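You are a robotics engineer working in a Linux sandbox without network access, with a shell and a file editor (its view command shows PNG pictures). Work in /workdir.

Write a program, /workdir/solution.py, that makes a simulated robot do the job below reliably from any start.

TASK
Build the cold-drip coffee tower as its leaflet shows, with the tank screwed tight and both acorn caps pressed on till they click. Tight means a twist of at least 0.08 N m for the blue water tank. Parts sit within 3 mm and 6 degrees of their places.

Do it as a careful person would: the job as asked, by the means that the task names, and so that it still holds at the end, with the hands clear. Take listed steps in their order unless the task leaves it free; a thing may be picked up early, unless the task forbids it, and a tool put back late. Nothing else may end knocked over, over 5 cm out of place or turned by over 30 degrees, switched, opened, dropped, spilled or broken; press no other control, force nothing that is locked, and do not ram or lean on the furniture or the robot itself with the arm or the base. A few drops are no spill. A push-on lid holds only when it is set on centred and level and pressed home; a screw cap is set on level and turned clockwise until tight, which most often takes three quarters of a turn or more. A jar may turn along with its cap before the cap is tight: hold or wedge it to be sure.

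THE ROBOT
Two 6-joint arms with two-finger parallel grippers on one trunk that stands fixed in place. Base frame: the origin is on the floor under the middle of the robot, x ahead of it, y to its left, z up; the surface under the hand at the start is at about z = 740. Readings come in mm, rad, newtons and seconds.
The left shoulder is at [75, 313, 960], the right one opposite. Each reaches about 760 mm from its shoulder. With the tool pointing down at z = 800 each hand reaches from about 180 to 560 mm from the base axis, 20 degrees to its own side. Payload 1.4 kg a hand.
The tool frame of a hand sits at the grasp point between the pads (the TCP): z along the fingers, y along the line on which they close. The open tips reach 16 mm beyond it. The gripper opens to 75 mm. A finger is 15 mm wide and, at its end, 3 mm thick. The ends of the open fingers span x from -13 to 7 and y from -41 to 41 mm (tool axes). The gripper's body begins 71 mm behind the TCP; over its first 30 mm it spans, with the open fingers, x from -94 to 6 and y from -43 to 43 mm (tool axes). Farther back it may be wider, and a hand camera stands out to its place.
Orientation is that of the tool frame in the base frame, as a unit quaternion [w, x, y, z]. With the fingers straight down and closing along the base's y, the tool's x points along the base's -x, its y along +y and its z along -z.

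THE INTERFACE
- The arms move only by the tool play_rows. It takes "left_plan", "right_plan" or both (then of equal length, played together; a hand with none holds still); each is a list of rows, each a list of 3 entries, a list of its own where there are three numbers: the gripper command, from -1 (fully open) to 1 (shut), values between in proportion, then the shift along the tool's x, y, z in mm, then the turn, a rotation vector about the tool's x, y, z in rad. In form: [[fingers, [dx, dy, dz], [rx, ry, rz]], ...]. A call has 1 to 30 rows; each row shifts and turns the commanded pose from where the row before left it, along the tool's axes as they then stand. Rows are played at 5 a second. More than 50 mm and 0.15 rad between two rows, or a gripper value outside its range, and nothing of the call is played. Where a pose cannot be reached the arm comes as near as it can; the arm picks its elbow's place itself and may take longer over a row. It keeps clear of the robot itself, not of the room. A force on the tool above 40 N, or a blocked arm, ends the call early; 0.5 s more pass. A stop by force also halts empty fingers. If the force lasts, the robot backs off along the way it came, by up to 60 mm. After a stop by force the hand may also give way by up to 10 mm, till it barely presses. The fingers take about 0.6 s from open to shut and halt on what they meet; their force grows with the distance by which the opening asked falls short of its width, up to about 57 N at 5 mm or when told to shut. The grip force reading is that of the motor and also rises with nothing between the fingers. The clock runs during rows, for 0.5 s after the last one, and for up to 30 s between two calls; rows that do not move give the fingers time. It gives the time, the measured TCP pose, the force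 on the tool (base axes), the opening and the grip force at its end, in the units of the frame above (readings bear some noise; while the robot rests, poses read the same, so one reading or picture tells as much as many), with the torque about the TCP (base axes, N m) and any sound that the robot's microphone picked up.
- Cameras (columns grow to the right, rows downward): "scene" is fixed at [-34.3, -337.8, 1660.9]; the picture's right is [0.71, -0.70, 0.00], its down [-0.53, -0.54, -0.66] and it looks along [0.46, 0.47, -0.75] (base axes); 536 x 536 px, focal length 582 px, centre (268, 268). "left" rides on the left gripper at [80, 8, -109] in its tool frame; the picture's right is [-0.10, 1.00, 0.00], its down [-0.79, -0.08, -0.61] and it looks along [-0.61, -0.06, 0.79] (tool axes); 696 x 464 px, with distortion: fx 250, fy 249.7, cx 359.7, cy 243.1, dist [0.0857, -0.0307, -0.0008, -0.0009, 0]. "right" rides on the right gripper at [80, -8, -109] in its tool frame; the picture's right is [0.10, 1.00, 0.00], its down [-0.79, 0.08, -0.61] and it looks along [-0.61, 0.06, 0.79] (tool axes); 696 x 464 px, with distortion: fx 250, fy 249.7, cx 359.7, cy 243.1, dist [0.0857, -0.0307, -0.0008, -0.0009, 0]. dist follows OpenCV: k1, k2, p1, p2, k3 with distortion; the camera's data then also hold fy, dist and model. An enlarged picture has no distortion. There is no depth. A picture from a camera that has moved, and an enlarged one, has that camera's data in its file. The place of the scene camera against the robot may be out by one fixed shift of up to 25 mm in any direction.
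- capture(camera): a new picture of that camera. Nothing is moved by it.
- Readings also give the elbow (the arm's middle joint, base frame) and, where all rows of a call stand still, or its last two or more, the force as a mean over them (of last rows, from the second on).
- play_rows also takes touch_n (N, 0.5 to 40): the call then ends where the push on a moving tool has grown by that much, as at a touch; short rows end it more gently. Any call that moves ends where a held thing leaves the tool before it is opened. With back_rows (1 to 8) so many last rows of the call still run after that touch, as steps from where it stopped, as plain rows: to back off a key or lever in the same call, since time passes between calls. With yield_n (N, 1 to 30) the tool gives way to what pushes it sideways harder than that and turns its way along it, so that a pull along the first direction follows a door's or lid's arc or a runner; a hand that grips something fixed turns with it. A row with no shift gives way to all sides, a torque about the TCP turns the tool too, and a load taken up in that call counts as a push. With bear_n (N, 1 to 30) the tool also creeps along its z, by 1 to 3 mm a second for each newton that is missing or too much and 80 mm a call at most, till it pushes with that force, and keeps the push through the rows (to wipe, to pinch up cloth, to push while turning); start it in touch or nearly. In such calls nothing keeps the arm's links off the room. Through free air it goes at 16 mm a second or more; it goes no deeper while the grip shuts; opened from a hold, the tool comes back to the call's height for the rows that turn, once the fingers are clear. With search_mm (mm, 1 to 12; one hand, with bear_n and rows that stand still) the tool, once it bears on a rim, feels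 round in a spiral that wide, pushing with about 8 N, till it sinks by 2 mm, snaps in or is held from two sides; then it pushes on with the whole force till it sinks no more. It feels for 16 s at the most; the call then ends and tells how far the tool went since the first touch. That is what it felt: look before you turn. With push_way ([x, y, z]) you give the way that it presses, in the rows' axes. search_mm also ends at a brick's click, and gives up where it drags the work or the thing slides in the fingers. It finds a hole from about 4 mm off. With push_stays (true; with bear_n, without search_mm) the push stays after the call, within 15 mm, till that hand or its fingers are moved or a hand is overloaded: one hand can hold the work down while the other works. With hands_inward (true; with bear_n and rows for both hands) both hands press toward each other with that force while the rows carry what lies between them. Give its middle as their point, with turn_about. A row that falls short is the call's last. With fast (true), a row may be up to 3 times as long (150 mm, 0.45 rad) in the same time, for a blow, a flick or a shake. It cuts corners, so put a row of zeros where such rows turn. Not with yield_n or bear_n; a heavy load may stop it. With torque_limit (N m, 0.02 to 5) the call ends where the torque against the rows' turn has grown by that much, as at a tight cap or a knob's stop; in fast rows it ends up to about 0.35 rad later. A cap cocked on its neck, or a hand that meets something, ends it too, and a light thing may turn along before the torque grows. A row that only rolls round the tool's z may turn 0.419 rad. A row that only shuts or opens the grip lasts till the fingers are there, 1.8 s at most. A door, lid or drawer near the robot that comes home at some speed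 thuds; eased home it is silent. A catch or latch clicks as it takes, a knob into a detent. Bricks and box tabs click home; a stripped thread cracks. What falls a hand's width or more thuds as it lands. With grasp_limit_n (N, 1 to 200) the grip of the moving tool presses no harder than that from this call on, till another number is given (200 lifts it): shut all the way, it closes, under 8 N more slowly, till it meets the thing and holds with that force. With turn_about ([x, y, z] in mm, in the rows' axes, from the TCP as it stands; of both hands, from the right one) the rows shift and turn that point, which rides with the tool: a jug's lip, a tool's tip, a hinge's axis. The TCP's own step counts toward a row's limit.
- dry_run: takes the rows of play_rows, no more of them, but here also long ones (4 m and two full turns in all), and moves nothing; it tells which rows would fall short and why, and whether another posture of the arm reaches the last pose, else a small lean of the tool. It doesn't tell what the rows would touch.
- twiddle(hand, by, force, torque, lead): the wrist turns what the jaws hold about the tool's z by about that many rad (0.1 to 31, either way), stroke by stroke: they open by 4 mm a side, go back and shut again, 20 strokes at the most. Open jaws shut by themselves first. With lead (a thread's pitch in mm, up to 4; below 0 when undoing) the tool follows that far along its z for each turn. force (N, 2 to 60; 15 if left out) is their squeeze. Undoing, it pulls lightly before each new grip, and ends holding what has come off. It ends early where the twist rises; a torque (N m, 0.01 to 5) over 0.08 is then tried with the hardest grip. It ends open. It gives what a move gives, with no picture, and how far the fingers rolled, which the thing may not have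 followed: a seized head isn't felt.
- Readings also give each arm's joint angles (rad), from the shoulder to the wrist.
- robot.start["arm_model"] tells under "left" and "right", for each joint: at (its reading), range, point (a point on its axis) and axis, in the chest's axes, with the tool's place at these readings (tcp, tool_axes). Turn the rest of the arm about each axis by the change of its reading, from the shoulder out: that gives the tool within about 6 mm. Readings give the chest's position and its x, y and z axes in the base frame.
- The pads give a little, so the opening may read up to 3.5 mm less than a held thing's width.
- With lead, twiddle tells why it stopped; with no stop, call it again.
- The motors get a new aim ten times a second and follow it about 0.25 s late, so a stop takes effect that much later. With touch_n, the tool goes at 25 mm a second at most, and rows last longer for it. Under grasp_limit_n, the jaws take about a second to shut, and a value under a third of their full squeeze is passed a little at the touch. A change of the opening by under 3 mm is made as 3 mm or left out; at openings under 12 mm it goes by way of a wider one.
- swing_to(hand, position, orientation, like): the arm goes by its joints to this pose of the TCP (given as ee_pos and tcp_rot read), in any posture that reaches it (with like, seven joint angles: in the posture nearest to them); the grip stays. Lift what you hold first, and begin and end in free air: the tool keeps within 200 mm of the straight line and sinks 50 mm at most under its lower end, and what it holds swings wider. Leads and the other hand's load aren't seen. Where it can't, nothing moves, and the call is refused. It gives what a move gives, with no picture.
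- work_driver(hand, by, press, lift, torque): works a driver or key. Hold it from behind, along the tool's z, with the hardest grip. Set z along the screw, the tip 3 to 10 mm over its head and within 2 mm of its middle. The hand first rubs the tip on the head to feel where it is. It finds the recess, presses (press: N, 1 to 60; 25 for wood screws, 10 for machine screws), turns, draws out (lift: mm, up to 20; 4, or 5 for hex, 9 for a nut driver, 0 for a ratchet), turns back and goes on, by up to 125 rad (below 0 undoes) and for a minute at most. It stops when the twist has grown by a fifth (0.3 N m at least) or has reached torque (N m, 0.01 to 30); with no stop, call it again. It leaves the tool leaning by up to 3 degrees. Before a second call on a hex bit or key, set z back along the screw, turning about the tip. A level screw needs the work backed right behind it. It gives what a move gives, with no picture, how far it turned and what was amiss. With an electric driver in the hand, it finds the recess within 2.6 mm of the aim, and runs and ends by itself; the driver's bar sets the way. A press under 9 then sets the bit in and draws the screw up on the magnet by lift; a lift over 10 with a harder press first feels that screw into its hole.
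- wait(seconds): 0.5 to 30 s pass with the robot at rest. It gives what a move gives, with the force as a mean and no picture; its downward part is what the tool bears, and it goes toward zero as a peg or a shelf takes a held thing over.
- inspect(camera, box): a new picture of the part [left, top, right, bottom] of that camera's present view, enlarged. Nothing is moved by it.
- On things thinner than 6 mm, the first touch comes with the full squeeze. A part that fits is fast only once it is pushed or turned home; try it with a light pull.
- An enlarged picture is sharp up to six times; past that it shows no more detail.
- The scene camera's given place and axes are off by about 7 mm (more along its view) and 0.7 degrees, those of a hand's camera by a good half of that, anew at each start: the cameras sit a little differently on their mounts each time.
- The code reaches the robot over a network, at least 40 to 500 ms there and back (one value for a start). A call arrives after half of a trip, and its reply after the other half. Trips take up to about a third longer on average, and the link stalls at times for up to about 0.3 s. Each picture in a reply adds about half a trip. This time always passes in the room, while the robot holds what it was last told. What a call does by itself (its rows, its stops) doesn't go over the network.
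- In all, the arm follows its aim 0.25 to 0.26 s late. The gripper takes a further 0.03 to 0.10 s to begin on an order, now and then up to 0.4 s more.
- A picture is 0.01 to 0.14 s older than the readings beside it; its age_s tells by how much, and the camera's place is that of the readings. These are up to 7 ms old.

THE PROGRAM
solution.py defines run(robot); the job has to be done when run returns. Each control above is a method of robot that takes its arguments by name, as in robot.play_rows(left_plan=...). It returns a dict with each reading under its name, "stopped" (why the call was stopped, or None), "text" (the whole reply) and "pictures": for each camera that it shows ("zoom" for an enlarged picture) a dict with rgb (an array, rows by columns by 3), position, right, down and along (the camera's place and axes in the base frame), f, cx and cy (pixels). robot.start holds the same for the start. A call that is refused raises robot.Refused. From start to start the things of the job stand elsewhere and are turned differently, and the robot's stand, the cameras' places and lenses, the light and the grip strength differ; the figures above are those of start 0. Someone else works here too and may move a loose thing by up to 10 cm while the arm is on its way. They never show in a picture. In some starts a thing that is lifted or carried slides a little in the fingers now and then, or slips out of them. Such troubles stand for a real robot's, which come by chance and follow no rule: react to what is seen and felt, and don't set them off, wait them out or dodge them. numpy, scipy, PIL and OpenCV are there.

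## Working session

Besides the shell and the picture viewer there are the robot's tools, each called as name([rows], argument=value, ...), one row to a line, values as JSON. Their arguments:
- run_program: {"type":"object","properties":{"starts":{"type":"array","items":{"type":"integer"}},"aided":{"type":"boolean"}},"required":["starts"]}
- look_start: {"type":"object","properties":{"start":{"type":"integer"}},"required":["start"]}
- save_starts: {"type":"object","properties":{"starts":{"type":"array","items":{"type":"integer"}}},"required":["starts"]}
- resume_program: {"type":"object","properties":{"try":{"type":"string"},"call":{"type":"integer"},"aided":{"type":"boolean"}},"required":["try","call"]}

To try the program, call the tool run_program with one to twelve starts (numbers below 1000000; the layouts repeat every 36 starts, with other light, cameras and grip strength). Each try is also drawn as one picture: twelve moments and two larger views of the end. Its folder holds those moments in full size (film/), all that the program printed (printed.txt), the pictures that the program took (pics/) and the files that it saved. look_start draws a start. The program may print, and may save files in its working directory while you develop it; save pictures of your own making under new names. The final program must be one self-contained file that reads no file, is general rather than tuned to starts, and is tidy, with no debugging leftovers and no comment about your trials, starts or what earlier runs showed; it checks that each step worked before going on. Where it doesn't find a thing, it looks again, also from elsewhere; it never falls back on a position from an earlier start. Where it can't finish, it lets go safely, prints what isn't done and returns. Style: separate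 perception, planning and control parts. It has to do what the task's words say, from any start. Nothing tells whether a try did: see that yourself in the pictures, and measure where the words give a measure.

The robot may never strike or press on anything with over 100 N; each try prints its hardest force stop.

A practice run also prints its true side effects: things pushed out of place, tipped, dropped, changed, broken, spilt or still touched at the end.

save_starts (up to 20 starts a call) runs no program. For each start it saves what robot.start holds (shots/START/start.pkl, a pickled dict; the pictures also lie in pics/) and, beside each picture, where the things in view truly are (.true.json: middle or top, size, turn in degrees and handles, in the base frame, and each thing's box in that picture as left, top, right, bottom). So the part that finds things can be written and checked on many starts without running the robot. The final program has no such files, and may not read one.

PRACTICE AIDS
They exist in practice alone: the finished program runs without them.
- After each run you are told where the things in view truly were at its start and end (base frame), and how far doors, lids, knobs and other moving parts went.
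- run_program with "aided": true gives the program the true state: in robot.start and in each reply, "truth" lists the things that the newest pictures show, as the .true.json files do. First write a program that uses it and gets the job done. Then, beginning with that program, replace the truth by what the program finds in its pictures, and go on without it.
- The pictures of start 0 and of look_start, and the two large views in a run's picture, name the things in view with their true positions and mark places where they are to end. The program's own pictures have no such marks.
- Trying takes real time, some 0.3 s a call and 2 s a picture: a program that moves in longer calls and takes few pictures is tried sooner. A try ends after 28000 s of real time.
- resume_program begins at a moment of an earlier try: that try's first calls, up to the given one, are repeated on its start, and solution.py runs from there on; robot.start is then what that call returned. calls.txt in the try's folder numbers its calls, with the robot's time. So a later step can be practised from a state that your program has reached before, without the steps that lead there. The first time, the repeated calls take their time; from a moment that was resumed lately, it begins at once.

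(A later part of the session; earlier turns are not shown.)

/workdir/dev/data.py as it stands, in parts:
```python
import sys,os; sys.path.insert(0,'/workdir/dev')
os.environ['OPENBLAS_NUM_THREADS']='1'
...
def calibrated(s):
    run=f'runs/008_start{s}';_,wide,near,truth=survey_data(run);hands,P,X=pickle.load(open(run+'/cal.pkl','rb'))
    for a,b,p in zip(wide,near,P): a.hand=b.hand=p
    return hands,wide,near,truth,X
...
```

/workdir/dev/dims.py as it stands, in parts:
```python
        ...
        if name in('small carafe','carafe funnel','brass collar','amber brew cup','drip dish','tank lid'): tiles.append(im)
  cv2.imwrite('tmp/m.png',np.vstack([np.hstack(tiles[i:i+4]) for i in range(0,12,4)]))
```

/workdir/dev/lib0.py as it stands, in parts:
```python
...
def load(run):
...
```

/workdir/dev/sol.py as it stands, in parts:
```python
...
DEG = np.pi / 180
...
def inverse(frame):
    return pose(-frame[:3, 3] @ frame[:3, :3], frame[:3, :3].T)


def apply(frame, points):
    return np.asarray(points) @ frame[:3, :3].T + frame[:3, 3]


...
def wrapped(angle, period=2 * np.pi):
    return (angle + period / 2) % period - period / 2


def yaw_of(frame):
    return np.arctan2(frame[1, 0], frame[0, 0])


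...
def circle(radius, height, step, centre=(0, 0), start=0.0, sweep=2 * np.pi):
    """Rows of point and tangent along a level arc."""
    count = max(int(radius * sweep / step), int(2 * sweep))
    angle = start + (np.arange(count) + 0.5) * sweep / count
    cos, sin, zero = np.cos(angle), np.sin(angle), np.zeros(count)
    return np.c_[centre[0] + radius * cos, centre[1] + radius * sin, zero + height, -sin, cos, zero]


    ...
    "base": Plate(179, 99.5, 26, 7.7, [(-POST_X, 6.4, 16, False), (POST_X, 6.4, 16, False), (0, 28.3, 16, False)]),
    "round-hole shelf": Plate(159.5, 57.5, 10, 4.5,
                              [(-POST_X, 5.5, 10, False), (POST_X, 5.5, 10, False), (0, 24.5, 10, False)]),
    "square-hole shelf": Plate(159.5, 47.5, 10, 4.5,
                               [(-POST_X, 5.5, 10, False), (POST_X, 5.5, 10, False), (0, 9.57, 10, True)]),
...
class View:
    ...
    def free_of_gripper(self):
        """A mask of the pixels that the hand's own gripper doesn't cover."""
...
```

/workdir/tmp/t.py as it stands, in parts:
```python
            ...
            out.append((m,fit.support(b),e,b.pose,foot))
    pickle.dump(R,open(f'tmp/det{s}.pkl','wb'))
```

```bash
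cd /workdir && cat > tmp/t2.py <<'E'
import sys; sys.path.insert(0,'/workdir/dev')
from data import *
np.set_printoptions(precision=1)
ims=[]
for s in range(2,14):
    hands,wide,near,truth,X=calibrated(s);R=pickle.load(open(f'tmp/det{s}.pkl','rb'));best={n:max(c,key=lambda a:a[1])[3] for n,c in R.items()}
    P=X[(X[:,0]>620)&(X[:,0]<1050)&(X[:,1]>60)&(X[:,1]<720)&(X[:,2]>770)&(X[:,2]<1050)]
    rng=np.random.default_rng(0);A=np.c_[np.ones(len(P)),P[:,1]-350,P[:,2]-740];cs=[np.linalg.lstsq(A[i],P[i,0],rcond=None)[0] for i in rng.integers(len(P),size=(100,3))];c=max(cs,key=lambda c:(abs(A@c-P[:,0])<4).sum());I=P[abs(A@c-P[:,0])<4]
    rel=lambda a,b:(inverse(best[a])@best[b])[:2,3]
    ty=[t['yaw'] for t in truth if 'valve' in t['name']]
    print(s,len(I),len(P),'leaf',c*[1,57.3,57.3],I.min(0)[1:],I.max(0)[1:],'valve',rel('block','valve'),'tank',rel('block','tank'),'yaw',round(wrapped(yaw_of(best['block'])/DEG-ty[0],180),1),'sh',rel('round-hole shelf','square-hole shelf'))
    if s in (3,4,9,12):
      y,x=np.mgrid[800:-400:-1.6,200:900:1.6];acc=[]
      for v in wide+near:
        Y=apply(inverse(v.camera),np.dstack([x,y,x*0+740]));u=(Y[...,:2]/Y[...,2:]*v.focal+v.centre).astype(np.float32);m=cv2.remap(v.free_of_gripper(),u,None,0)*(Y[...,2]>0)
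        acc.append(np.where(m[...,None]>0,cv2.remap(v.image,u,None,1),np.nan).astype(np.float16))
      im=np.nan_to_num(np.nanmedian(acc,axis=0)).astype(np.uint8)[...,::-1].copy()
      for k in range(-400,800,100): im[int((799-k)/1.6),::6]=(0,0,255);cv2.putText(im,str(k),(0,int((799-k)/1.6)),0,.4,(0,0,255))
      for k in range(300,900,100): im[::6,int((k-200)/1.6)]=(0,0,255);cv2.putText(im,str(k),(int((k-200)/1.6),10),0,.4,(0,0,255))
      for p in X[(X[:,2]>770)&(X[:,2]<1300)]: cv2.circle(im,(int((p[0]-200)/1.6),int((800-p[1])/1.6)),1,(0,255,0),-1)
      ims.append(im)
cv2.imwrite('tmp/m.png',np.hstack(ims))
E
python3 tmp/t2.py 2>&1 | grep -v -i warn
```

```text
2 227 232 leaf [732.5   7.8  33.3] [ 60.  770.6] [412.9 970.5] valve [54.9 -0.1] tank [-30.2  -0.3] yaw -0.2 sh [  0.1 -92.9]
3 271 275 leaf [707.5  10.4  33. ] [112.4 770.2] [504.6 992.5] valve [54.9 -0. ] tank [-30.4  -0.1] yaw -0.2 sh [  0.1 -93. ]
4 274 281 leaf [703.4  -2.5  33.4] [115.5 770.5] [508.8 996.2] valve [54.9 -0.2] tank [-30.   -0.4] yaw 0.5 sh [  0.2 -93. ]
5 252 263 leaf [671.8   0.7  33.5] [205.2 770.6] [595.5 992.4] valve [54.9 -0.1] tank [-30.2  -0.4] yaw -0.5 sh [  0.  -92.7]
6 214 233 leaf [690.9 -11.7  34.5] [172.5 771. ] [582.9 992.7] valve [55.1 -0.2] tank [-30.2  -0.6] yaw 0.2 sh [  0.3 -92.9]
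7 148 150 leaf [726.2   6.6  33.9] [ 78.7 770.9] [461.7 983.4] valve [54.9 -0.1] tank [-30.4  -0.4] yaw 0.2 sh [  0.2 -93. ]
8 178 183 leaf [652.5 -17.1  34.6] [ 61.  770.6] [399.7 989.4] valve [55.  -0.4] tank [-30.   -0.5] yaw 0.3 sh [ -0.2 -92.9]
9 187 190 leaf [688.8   2.2  34.3] [163.2 770.5] [549.4 987.6] valve [55.  -0.3] tank [-30.   -0.8] yaw -0.3 sh [ -0.1 -93. ]
10 304 313 leaf [687.3  -1.9  33.6] [ 62.7 770.1] [443.  985.5] valve [54.9 -0.2] tank [-30.2  -0.5] yaw -0.4 sh [  0.1 -93.1]
11 157 166 leaf [713.1  -9.   32.6] [143.8 771.2] [527.2 935.8] valve [55.3  0. ] tank [-30.1   0.1] yaw -0.1 sh [  0.1 -93.2]
12 253 256 leaf [712.3  -5.3  33.9] [133. 771.] [527.5 988.4] valve [55.1 -0.3] tank [-30.1  -0.5] yaw 0.2 sh [  0.3 -93. ]
13 211 216 leaf [660.9   0.7  33.2] [197.1 770.2] [600.5 994.6] valve [54.9 -0.1] tank [-30.   -0.3] yaw -0.3 sh [  0.  -93.2]
```

View /workdir/tmp/m.png

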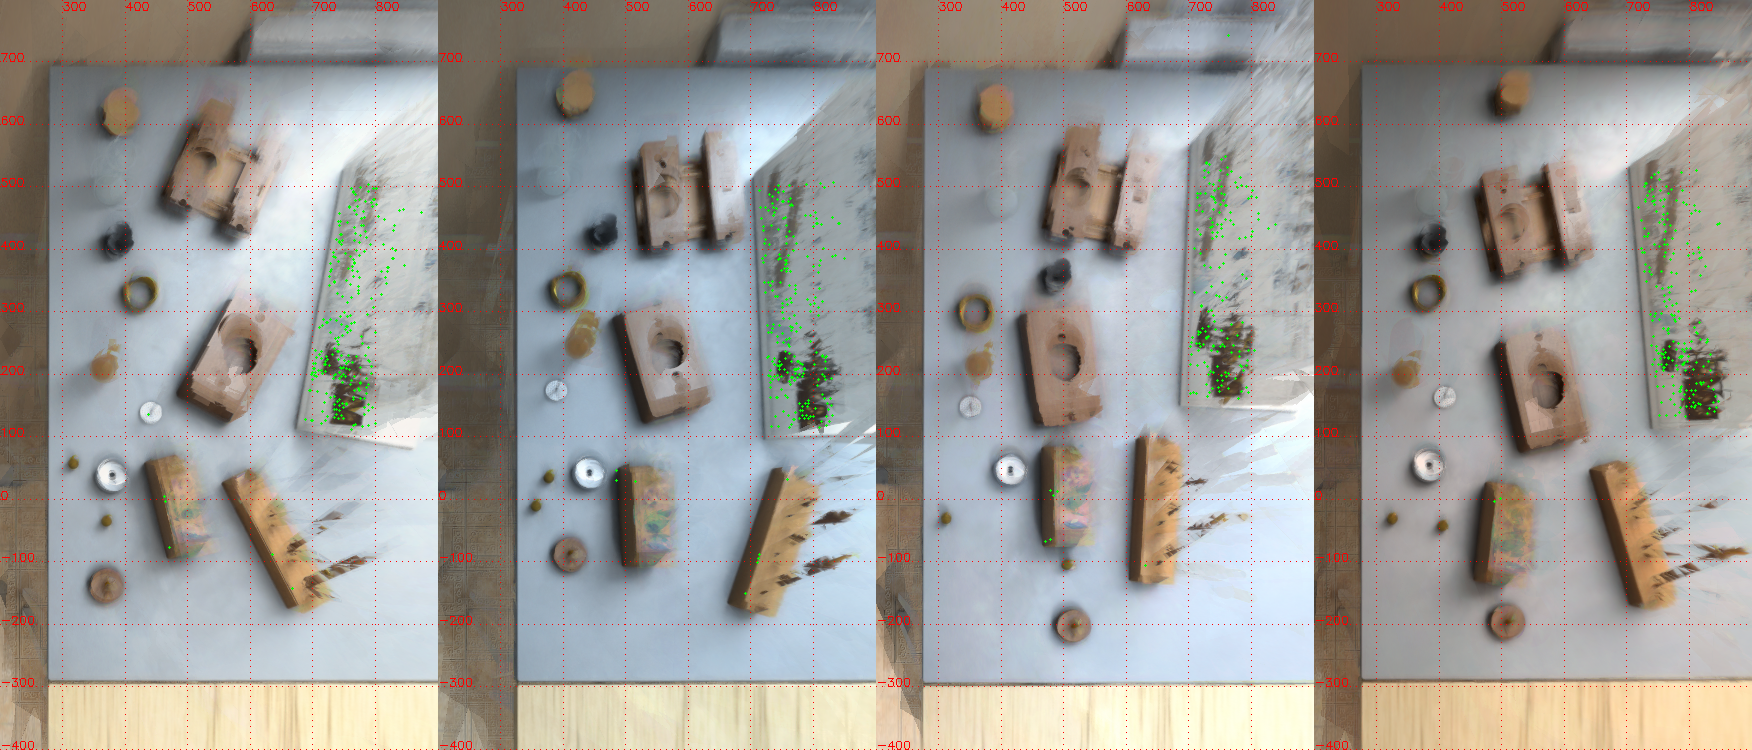

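```bash
cd /workdir && ls -la . src dev runs tmp | head -150
```

```text
.:
total 52
drwxr-xr-x  9 agent agent 4096 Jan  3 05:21 .
drwxr-xr-x 22 root  root  4096 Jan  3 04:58 ..
-rw-r--r--  1 agent agent  269 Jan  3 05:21 build.py
drwxr-xr-x  3 agent agent 4096 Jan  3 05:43 dev
-rw-r--r--  1 agent agent  528 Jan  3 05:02 mont.py
drwxr-xr-x  2 agent agent 4096 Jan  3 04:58 pics
drwxr-xr-x 21 agent agent 4096 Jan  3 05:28 runs
drwxr-xr-x 22 agent agent 4096 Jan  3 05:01 shots
-rw-r--r--  1 agent agent 2369 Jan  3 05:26 solution.py
drwxr-xr-x  2 agent agent 4096 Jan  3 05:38 src
drwxr-xr-x  3 agent agent 4096 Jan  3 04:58 start0
drwxr-xr-x  2 agent agent 4096 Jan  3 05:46 tmp

dev:
total 100
drwxr-xr-x 3 agent agent  4096 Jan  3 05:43 .
drwxr-xr-x 9 agent agent  4096 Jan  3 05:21 ..
drwxr-xr-x 2 agent agent  4096 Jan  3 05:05 __pycache__
-rw-r--r-- 1 agent agent   727 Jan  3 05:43 cal.py
-rw-r--r-- 1 agent agent  1817 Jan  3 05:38 data.py
-rw-r--r-- 1 agent agent  6300 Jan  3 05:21 dims.py
-rw-r--r-- 1 agent agent  3830 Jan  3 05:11 fitkin.py
-rw-r--r-- 1 agent agent  4239 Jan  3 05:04 lib0.py
-rw-r--r-- 1 agent agent  1066 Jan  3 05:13 plot.py
-rw-r--r-- 1 agent agent  4652 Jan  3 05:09 sfm.py
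-rw-r--r-- 1 agent agent 43130 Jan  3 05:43 sol.py
-rw-r--r-- 1 agent agent  1816 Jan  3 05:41 truecam.py

runs:
total 84
drwxr-xr-x 21 agent agent 4096 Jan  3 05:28 .
drwxr-xr-x  9 agent agent 4096 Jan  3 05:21 ..
drwxr-xr-x  4 agent agent 4096 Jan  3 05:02 002_start0
drwxr-xr-x  4 agent agent 4096 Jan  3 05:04 003_start0
drwxr-xr-x  4 agent agent 4096 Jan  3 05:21 004_start0
drwxr-xr-x  4 agent agent 4096 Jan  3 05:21 004_start1
drwxr-xr-x  4 agent agent 4096 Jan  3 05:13 005_start1
drwxr-xr-x  4 agent agent 4096 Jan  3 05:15 006_start1
drwxr-xr-x  4 agent agent 4096 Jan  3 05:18 007_start1
drwxr-xr-x  4 agent agent 4096 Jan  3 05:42 008_start10
drwxr-xr-x  4 agent agent 4096 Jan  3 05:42 008_start11
drwxr-xr-x  4 agent agent 4096 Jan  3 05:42 008_start12
drwxr-xr-x  4 agent agent 4096 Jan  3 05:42 008_start13
drwxr-xr-x  4 agent agent 4096 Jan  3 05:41 008_start2
drwxr-xr-x  4 agent agent 4096 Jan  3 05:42 008_start3
drwxr-xr-x  4 agent agent 4096 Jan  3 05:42 008_start4
drwxr-xr-x  4 agent agent 4096 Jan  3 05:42 008_start5
drwxr-xr-x  4 agent agent 4096 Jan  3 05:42 008_start6
drwxr-xr-x  4 agent agent 4096 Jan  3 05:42 008_start7
drwxr-xr-x  4 agent agent 4096 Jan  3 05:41 008_start8
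drwxr-xr-x  4 agent agent 4096 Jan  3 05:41 008_start9

src:
total 64
drwxr-xr-x 2 agent agent 4096 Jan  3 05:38 .
drwxr-xr-x 9 agent agent 4096 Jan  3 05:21 ..
-rw-r--r-- 1 agent agent 5632 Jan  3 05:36 10_geometry.py
-rw-r--r-- 1 agent agent 8598 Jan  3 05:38 20_shapes.py
-rw-r--r-- 1 agent agent 3917 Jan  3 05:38 30_kit.py
-rw-r--r-- 1 agent agent 5051 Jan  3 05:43 40_perception.py
-rw-r--r-- 1 agent agent 7641 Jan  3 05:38 41_fit.py
-rw-r--r-- 1 agent agent 9099 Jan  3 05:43 42_calibration.py
-rw-r--r-- 1 agent agent 3192 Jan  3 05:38 43_finder.py

tmp:
total 96684
drwxr-xr-x 2 agent agent     4096 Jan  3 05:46 .
drwxr-xr-x 9 agent agent     4096 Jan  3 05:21 ..
-rw-r--r-- 1 agent agent      522 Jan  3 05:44 a.txt
-rw-r--r-- 1 agent agent      527 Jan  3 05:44 b.txt
-rw-r--r-- 1 agent agent    16161 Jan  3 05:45 det10.pkl
-rw-r--r-- 1 agent agent    16161 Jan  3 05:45 det11.pkl
-rw-r--r-- 1 agent agent    16161 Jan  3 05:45 det12.pkl
-rw-r--r-- 1 agent agent    16161 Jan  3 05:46 det13.pkl
-rw-r--r-- 1 agent agent    16161 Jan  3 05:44 det2.pkl
-rw-r--r-- 1 agent agent    16161 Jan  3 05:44 det3.pkl
-rw-r--r-- 1 agent agent    16161 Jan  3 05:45 det4.pkl
-rw-r--r-- 1 agent agent    16161 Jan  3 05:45 det5.pkl
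-rw-r--r-- 1 agent agent    16161 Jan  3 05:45 det6.pkl
-rw-r--r-- 1 agent agent    16161 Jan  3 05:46 det7.pkl
-rw-r--r-- 1 agent agent    16161 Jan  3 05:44 det8.pkl
-rw-r--r-- 1 agent agent    16161 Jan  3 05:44 det9.pkl
-rw-r--r-- 1 agent agent  2527407 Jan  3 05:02 leaf.png
-rw-r--r-- 1 agent agent  1934446 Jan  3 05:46 m.png
-rw-r--r-- 1 agent agent  2092305 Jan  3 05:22 m2.png
-rw-r--r-- 1 agent agent 92216657 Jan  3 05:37 means.pkl
-rw-r--r-- 1 agent agent      799 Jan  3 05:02 stitch.py
-rw-r--r-- 1 agent agent     1038 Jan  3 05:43 t.py
-rw-r--r-- 1 agent agent     1850 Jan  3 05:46 t2.py
```

```bash
cd /workdir && cat src/10_geometry.py src/20_shapes.py src/30_kit.py
```

```text
"""Builds the cold-drip coffee tower with two soft arms and their hand cameras.

The file runs from the ground up: geometry, shapes, perception, planning, control, the job.
Lengths are in mm, angles in rad, forces in N; poses are 4 x 4 matrices in the base frame.
"""
import copy
import itertools

import cv2
import numpy as np
from scipy.linalg import block_diag
from scipy.sparse import coo_matrix
from scipy.sparse.csgraph import connected_components
from scipy.spatial import ConvexHull
from scipy.spatial.transform import Rotation

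# ======================================================================================
# Geometry and kinematics
# ======================================================================================

DEG = np.pi / 180
UP = np.array([0.0, 0.0, 1.0])
TABLE_Z = 740.0
HANDS = ("left", "right")
SIDE = {"left": 1, "right": -1}
OTHER = {"left": "right", "right": "left"}
SHOULDER = {hand: np.array([60.0, 300.0 * side, 960.0]) for hand, side in SIDE.items()}
SHOULDER_OUT, UPPER_ARM, FOREARM, FOREARM_RISE, WRIST_LINK = 20.0, 264.0, 245.0, 60.0, 74.05
WRIST_TO_TCP = np.array([44.0, 0.0, 166.3])
TOOL_AXES = np.array([[0.0, 0.0, 1.0], [0.0, 1.0, 0.0], [-1.0, 0.0, 0.0]])
JOINT_LOW = np.array([-2.583, -1.535, 0.035, -1.535, 0.035, -2.059])
JOINT_HIGH = np.array([3.019, 2.059, 3.054, 1.535, 3.106, 2.059])
FULL_OPENING = 75.0


def rot(vector):
    return cv2.Rodrigues(np.asarray(vector, float))[0]


def rotvec(matrix):
    return Rotation.from_matrix(matrix[:3, :3]).as_rotvec()


def pose(position=(0, 0, 0), turn=(0, 0, 0)):
    """A pose from a position and a rotation vector or matrix."""
    result = np.eye(4)
    result[:3, :3] = turn if np.ndim(turn) == 2 else rot(turn)
    result[:3, 3] = position
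    return result


def inverse(frame):
    return pose(-frame[:3, 3] @ frame[:3, :3], frame[:3, :3].T)


def apply(frame, points):
    return np.asarray(points) @ frame[:3, :3].T + frame[:3, 3]


def shifted(frame, shift):
    return pose(frame[:3, 3] + shift, frame[:3, :3])


def turned(frame, turn, centre):
    """The frame turned by a rotation vector about a point, both in base axes."""
    return pose(centre, turn) @ shifted(frame, -np.asarray(centre))


def blend(first, last, share):
    step = inverse(first) @ last
    return first @ pose(step[:3, 3] * share, rotvec(step) * share)


def norm(vectors):
    return np.sqrt(np.sum(np.square(vectors), axis=-1))


def unit(vectors):
    return vectors / (norm(vectors)[..., None] + 1e-12)


def wrapped(angle, period=2 * np.pi):
    return (angle + period / 2) % period - period / 2


def yaw_of(frame):
    return np.arctan2(frame[1, 0], frame[0, 0])


def tilt_of(frame):
    return np.arccos(np.clip(frame[2, 2], -1, 1))


def adjoint(frame):
    """Maps a small shift and turn in the frame's own axes to a twist about the base origin."""
    result = np.zeros((6, 6))
    result[:3, :3] = result[3:, 3:] = frame[:3, :3]
    result[:3, 3:] = np.cross(frame[:3, 3], frame[:3, :3].T).T
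    return result


def tool_pose(position, tilt, heading, roll=0.0):
    """The tool leaning by tilt from straight down toward heading; at no roll the jaws are level."""
    return pose(position, rot(heading * UP) @ rot([0, np.pi - tilt, 0]) @ rot(roll * UP))


def bearing(hand, point):
    return np.arctan2(point[1] - SHOULDER[hand][1], point[0] - SHOULDER[hand][0])


def chain(hand, joints):
    """The tool's pose, and a point and the axis of each of the six joints."""
    side = SIDE[hand]
    plane = rot(-side * joints[0] * UP)
    upper, fore, wrist = (plane @ rot([0, pitch, 0]) for pitch in np.cumsum(joints[1:4]) - np.pi / 2)
    links = [SHOULDER[hand], plane[:, 0] * SHOULDER_OUT, upper[:, 0] * UPPER_ARM,
             fore @ [FOREARM, 0, FOREARM_RISE], wrist[:, 0] * WRIST_LINK, np.zeros(3)]
    points = np.cumsum(links, axis=0)
    tool = wrist @ rot(side * (joints[4] - np.pi / 2) * UP) @ rot([-side * joints[5], 0, 0]) @ TOOL_AXES
    axes = np.array([-side * UP, plane[:, 1], plane[:, 1], plane[:, 1], side * wrist[:, 2], -side * tool[:, 2]])
    return pose(points[5] + tool @ WRIST_TO_TCP, tool), points, axes


def forward(hand, joints):
    return chain(hand, joints)[0]


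def solve_joints(hand, tools):
    """Joint angles for one tool pose or a stack of them, and how far (rad) they stay from any limit."""
    side = SIDE[hand]
    axes = tools[..., :3, :3]
    x, y, z = np.moveaxis(tools[..., :3, 3] - axes @ WRIST_TO_TCP - SHOULDER[hand], -1, 0)
    yaw = np.arctan2(y, x)
    axes = axes @ TOOL_AXES.T
    cos, sin = np.cos(yaw)[..., None], np.sin(yaw)[..., None]
    ahead = cos * axes[..., 0, :] + sin * axes[..., 1, :]
    across = cos * axes[..., 1, :] - sin * axes[..., 0, :]
    pitch = np.arctan2(-axes[..., 2, 0], ahead[..., 0]) + np.pi / 2
    out = np.hypot(x, y) - SHOULDER_OUT - WRIST_LINK * np.sin(pitch)
    high = z - WRIST_LINK * np.cos(pitch)
    fore = np.hypot(FOREARM, FOREARM_RISE)
    stretch = (out ** 2 + high ** 2 - UPPER_ARM ** 2 - fore ** 2) / (2 * UPPER_ARM * fore)
    bend = np.arccos(np.clip(stretch, -1, 1))
    shoulder = np.arctan2(out, high) - np.arctan2(fore * np.sin(bend), UPPER_ARM + fore * np.cos(bend))
    elbow = bend + np.arctan2(FOREARM_RISE, FOREARM)
    joints = np.stack([-side * yaw, shoulder, elbow, pitch - shoulder - elbow,
                       np.pi / 2 + side * np.arcsin(np.clip(across[..., 0], -1, 1)),
                       side * np.arctan2(across[..., 2], across[..., 1])], axis=-1)
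    room = np.minimum(joints - JOINT_LOW, JOINT_HIGH - joints).min(axis=-1)
    return joints, np.minimum(room, np.where(stretch < 1, bend / 4, 1 - stretch))


# ======================================================================================
# Shapes: each gives a signed distance and the edges that a camera sees on it
# ======================================================================================

def circle(radius, height, step, centre=(0, 0), start=0.0, sweep=2 * np.pi):
    """Rows of point and tangent along a level arc."""
    count = max(int(radius * sweep / step), int(2 * sweep))
    angle = start + (np.arange(count) + 0.5) * sweep / count
    cos, sin, zero = np.cos(angle), np.sin(angle), np.zeros(count)
    return np.c_[centre[0] + radius * cos, centre[1] + radius * sin, zero + height, -sin, cos, zero]


def segment(first, last, step):
    """Rows of point and tangent along a straight line."""
    span = np.subtract(last, first)
    count = max(int(norm(span) / step), 1)
    share = (np.arange(count)[:, None] + 0.5) / count
    return np.c_[first + share * span, np.tile(unit(span), (count, 1))]


def box_distance(*excesses):
    excess = np.stack(excesses, axis=-1)
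    return norm(np.maximum(excess, 0)) + np.minimum(excess.max(axis=-1), 0)


class Lathe:
    """A solid of revolution about z; the profile lists (radius, height) counter-clockwise.

    The rims are those corners of the profile that stand out when it is seen from above.
    """
    CELL = 0.25

    def __init__(self, profile, rims=(), clear=False):
        self.profile, self.rims, self.clear = np.array(profile, float), rims, clear
        self.radius, self.height = self.profile.max(axis=0)
        self.low = np.array([-self.radius, -self.radius, 0])
        self.high = np.array([self.radius, self.radius, self.height])
        spans = np.roll(self.profile, -1, axis=0) - self.profile
        self.normals = unit(np.c_[spans[:, 1], -spans[:, 0]])
        grid = np.stack(np.meshgrid(np.arange(0, self.radius + 1, self.CELL),
                                    np.arange(0, self.height + 1, self.CELL), indexing="ij"), axis=-1) + 1e-6
        self.table = np.full(grid.shape[:2], np.inf)
        inside = np.zeros(grid.shape[:2], bool)
        for corner, span in zip(self.profile, spans):
            offset = grid - corner
            if corner[0] > 0 or span[0] > 0:
                share = np.clip(offset @ span / (span @ span), 0, 1)
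                self.table = np.minimum(self.table, norm(offset - share[..., None] * span))
            if span[1]:
                share = offset[..., 1] / span[1]
                inside ^= (share > 0) & (share < 1) & (offset[..., 0] < share * span[0])
        self.table[inside] *= -1

    def distance(self, points):
        radius, height = np.hypot(points[..., 0], points[..., 1]), points[..., 2]
        near_radius, near_height = np.minimum(radius, self.radius), np.clip(height, 0, self.height)
        inner = self.table[np.rint(near_radius / self.CELL).astype(int), np.rint(near_height / self.CELL).astype(int)]
        outer = np.hypot(radius - near_radius, height - near_height)
        return np.where(outer > 0, np.hypot(outer, inner), inner)

    def top_edges(self, step):
        return np.vstack([circle(*self.profile[index], step) for index in self.rims])

    def edges(self, eye, step):
        eye_radius, eye_angle = np.hypot(eye[0], eye[1]) + 1e-9, np.arctan2(eye[1], eye[0])
        rows = []
        for index, (radius, height) in enumerate(self.profile):
            before, after = self.normals[index - 1], self.normals[index]
            end = self.profile[(index + 1) % len(self.profile)]
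            if radius > 0:
                ring = circle(radius, height, step)
                sight = np.c_[ring[:, :2] @ eye[:2] / radius - radius, eye[2] - ring[:, 2]]
                faces = (sight @ before > 0).astype(int) + (sight @ after > 0)
                rows.append(ring[(faces == 1) | ((faces == 2) & (before @ after < 0.8))])
            if after[0] > 0.05:
                cos = (radius - after[1] * (eye[2] - height) / after[0]) / eye_radius
                for angle in eye_angle + np.arccos(cos) * np.array([-1, 1]) if abs(cos) < 1 else ():
                    out = np.array([np.cos(angle), np.sin(angle), 0])
                    rows.append(segment(radius * out + height * UP, end[0] * out + end[1] * UP, step))
        return np.vstack(rows)


class Plate:
    """A board with rounded corners; holes lie along x as (x, half width, depth, is square)."""
    clear = False

    def __init__(self, length, width, height, corner, holes=()):
        self.height, self.corner, self.holes = height, corner, holes
        self.high = np.array([length / 2, width / 2, height])
        self.low = self.high * [-1, -1, 0]
        self.radius = norm(self.high[:2])

    def distance(self, points):
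        x, y, z = np.moveaxis(points, -1, 0)
        inner = self.high[:2] - self.corner
        rim = box_distance(np.abs(x) - inner[0], np.abs(y) - inner[1]) - self.corner
        result = box_distance(rim, np.abs(z - self.height / 2) - self.height / 2)
        for centre, half, depth, square in self.holes:
            wall = half - (np.maximum(np.abs(x - centre), np.abs(y)) if square else np.hypot(x - centre, y))
            result = np.maximum(result, wall if depth >= self.height else np.minimum(wall, z - self.height + depth))
        return result

    def rim(self, height, step):
        rows = []
        centres = (self.high[:2] - self.corner) * np.array([[1, 1], [-1, 1], [-1, -1], [1, -1]])
        for quarter, centre in enumerate(centres):
            angle = quarter * np.pi / 2
            out = self.corner * np.array([np.cos(angle), np.sin(angle)])
            rows.append(circle(self.corner, height, step, centre, angle, np.pi / 2))
            rows.append(segment([*(centres[quarter - 1] + out), height], [*(centre + out), height], step))
        return np.vstack(rows)

    def top_edges(self, step):
        rows = [self.rim(self.height, 1.5 * step)]
        for centre, half, _, square in self.holes:
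            if square:
                corners = [[centre + x * half, y * half, self.height] for x, y in ((1, 1), (-1, 1), (-1, -1), (1, -1))]
                rows += [segment(corners[k - 1], corners[k], step) for k in range(4)]
            else:
                rows.append(circle(half, self.height, step, (centre, 0)))
        return np.vstack(rows)

    def edges(self, eye, step):
        foot = self.rim(0.0, 3 * step)
        facing = np.sum(np.cross(foot[:, 3:], UP) * (eye - foot[:, :3]), axis=1) > 0
        return np.vstack([self.top_edges(step), foot[facing]])


class Convex:
    """The convex hull of some corners, with points strewn over its skin."""
    clear = False

    def __init__(self, corners, step=9.0):
        corners = np.array(corners, float)
        hull = ConvexHull(corners)
        self.low, self.high = corners.min(axis=0), corners.max(axis=0)
        self.planes = np.unique(hull.equations.round(6), axis=0)
        shares = np.array([(a, b, 24 - a - b) for a in range(25) for b in range(25 - a)]) / 24
        points = np.vstack([corners, *(shares @ corners[hull.simplices])])
        self.skin = points[np.unique(np.rint(points / step), axis=0, return_index=True)[1]]
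        self.skin = np.unique(np.vstack([corners, self.skin]), axis=0)

    def distance(self, points):
        return (points @ self.planes[:, :3].T + self.planes[:, 3]).max(axis=-1)


def cuboid(xs, ys, zs, step=12.0):
    return Convex(list(itertools.product(xs, ys, zs)), step)


class Wire:
    """Bare lines, each given by its corners."""

    def __init__(self, lines):
        self.lines = lines

    def edges(self, _eye, step):
        return np.vstack([segment(first, last, step) for line in self.lines for first, last in zip(line, line[1:])])


def hidden(points, eye, solids):
    """Which points are screened from the eye by any of the (shape, pose) solids."""
    result = np.zeros(len(points), bool)
    for shape, frame in solids:
        local = inverse(frame)
        start = apply(local, points)
        ray = apply(local, eye) - start
        length = norm(ray)
        ray = ray / length[:, None] + 1e-9
        bounds = np.sort([(shape.low - start) / ray, (shape.high - start) / ray], axis=0)
        at, leave = np.maximum(bounds[0].max(axis=1), 0.8), np.minimum(bounds[1].min(axis=1), length)
        live = np.nonzero((at < leave) & ~result)[0]
        while len(live):
            gap = shape.distance(start[live] + at[live, None] * ray[live])
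            result[live[gap < -0.2]] = True
            at[live] += np.maximum(gap, 1.2)
            live = live[(gap >= -0.2) & (at[live] < leave[live])]
    return result


# ======================================================================================
# The kit and the hands
# ======================================================================================

POST_X = 64.0
DOME = [(8.45 * np.cos(angle), 11.3 + 8.45 * np.sin(angle)) for angle in np.arange(0, 90, 15) * DEG]
SHAPES = {
    "base": Plate(179, 99.5, 26, 7.7, [(-POST_X, 6.4, 16, False), (POST_X, 6.4, 16, False), (0, 28.3, 16, False)]),
    "round-hole shelf": Plate(159.5, 57.5, 10, 4.5,
                              [(-POST_X, 5.5, 10, False), (POST_X, 5.5, 10, False), (0, 24.5, 10, False)]),
    "square-hole shelf": Plate(159.5, 47.5, 10, 4.5,
                               [(-POST_X, 5.5, 10, False), (POST_X, 5.5, 10, False), (0, 9.57, 10, True)]),
    "rack": Plate(230, 52, 22, 4.4),
    "block": Plate(160, 55, 40, 4),
    "tray": Plate(120, 170, 12, 2),
    "stand": Lathe([(0, 0), (27, 0), (27, 12), (0, 12)], clear=True),
    "cork pad": Lathe([(0, 0), (25.9, 0), (27.4, 1.5), (27.4, 7.8), (26.2, 9), (0, 9)], [3]),
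    "carafe": Lathe([(0, 0), (24.45, 0), (27.25, 2.8), (27.25, 42), (21, 54), (21, 60), (18.2, 60), (18.2, 54),
                     (24.3, 42), (24.3, 4), (0, 4)], [5, 6], clear=True),
    "funnel": Lathe([(4.9, 0), (15, 0), (16.4, 1.4), (16.4, 8), (23, 8), (23, 20), (4.9, 8)], [5, 6]),
    "two-pin post": Lathe([(0, 0), (3.8, 0), (5, 1.2), (5, 14), (9, 14), (9, 98), (5, 98), (5, 120.8), (3.8, 122),
                           (0, 122)], [5, 7]),
    "collar": Lathe([(21.45, 0), (22.2, 0), (23.25, 1.2), (23.25, 7), (28, 7), (28, 15), (22.55, 15), (21.45, 11.5)],
                    [5, 6]),
    "cup": Lathe([(0, 0), (18.15, 0), (20.15, 2), (20.15, 24), (26, 24), (26, 60), (23.1, 60), (23.1, 27), (18, 27),
                  (18, 4), (0, 4)], [5, 6], clear=True),
    "filter": Lathe([(0, 0), (16.3, 0), (17.3, 1), (17.3, 3), (2.5, 3), (2.5, 36), (6, 36), (6, 49), (5, 50), (0, 50)],
                    [3, 7]),
    "dish": Lathe([(5.9, 0), (20.1, 0), (21.6, 1.5), (21.6, 6), (26, 6), (26, 15), (23.35, 15), (23.35, 8), (5.9, 7)],
                  [5, 6, 8]),
    "socket post": Lathe([(0, 0), (9, 0), (9, 86), (5, 86), (5, 103.8), (3.8, 105), (0, 105)], [2, 4]),
    "acorn cap": Lathe([(0, 0), (8.45, 0), *DOME, (0, 19.75)], [2]),
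    "valve": Lathe([(0, 0), (3, 0), (3, 12), (9, 12), (9, 31), (14, 31), (14, 46), (9.45, 46), (9.45, 33), (0, 33)],
                   [6, 7]),
    "tank": Lathe([(0, 0), (9, 0), (9, 10), (28.05, 10), (28.05, 60.7), (25.2, 60.7), (25.2, 14), (0, 14)], [4, 5],
                  clear=True),
    "lid": Lathe([(0, 0), (23.1, 0), (24.6, 1.5), (24.6, 6), (28, 6), (28, 10), (27, 11), (7, 11), (7, 22.5),
                  (5.5, 24), (0, 24)], [5, 8]),
}

# A finger in tool axes, with y counted outward from its pad.
FINGER_END = [(7, 0, 16), (7, 3, 16), (-5, 0, 16), (-5, 3, 16), (-19, 0, 0), (-19, 5, 0),
              (7, 0, -11), (7, 7, -11), (-27, 0, -11), (-27, 7, -11)]
FINGER_ROOT = [(7, 0, -11), (7, 7, -11), (-27, 0, -11), (-27, 7, -11), (7, 23.5, -50), (-90, 23.5, -53), (-90, 4, -53),
               (7, 4.5, -66), (7, 23.5, -66), (-93, 4.5, -66), (-93, 23.5, -66)]
FINGERS = {side: [Convex(np.multiply(FINGER_END, [1, side, 1]), 5), Convex(np.multiply(FINGER_ROOT, [1, side, 1]), 11)]
           for side in (-1, 1)}
PALM = [cuboid((-94, 7), (-45, 45), (-92, -62)), cuboid((-76, -12), (-32, 32), (-200, -92), 20),
        cuboid((-12, 80), (-12, 12), (-135, -117))]
CAMERA_CASE = cuboid((-21, 21), (-17, 17), (-28, -0.5))
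# The edges that the left camera sees on its own open gripper; the right one is its mirror image.
GRIPPER_EDGES = [[(7, 40.7, 13.3), (7, 44.7, -9.6)], [(7, -40.6, 13.3), (7, -44.6, -9.6)],
                 [(7, 46.8, -15.3), (7, 60.1, -47.3)], [(7, -46.7, -15.3), (7, -60.1, -47.3)],
                 [(7, 8, -62.4), (7, 25, -62.4)], [(7, 34, -67.3), (7, 57, -67.3)], [(7, -44, -61), (7, -59, -61)]]
```

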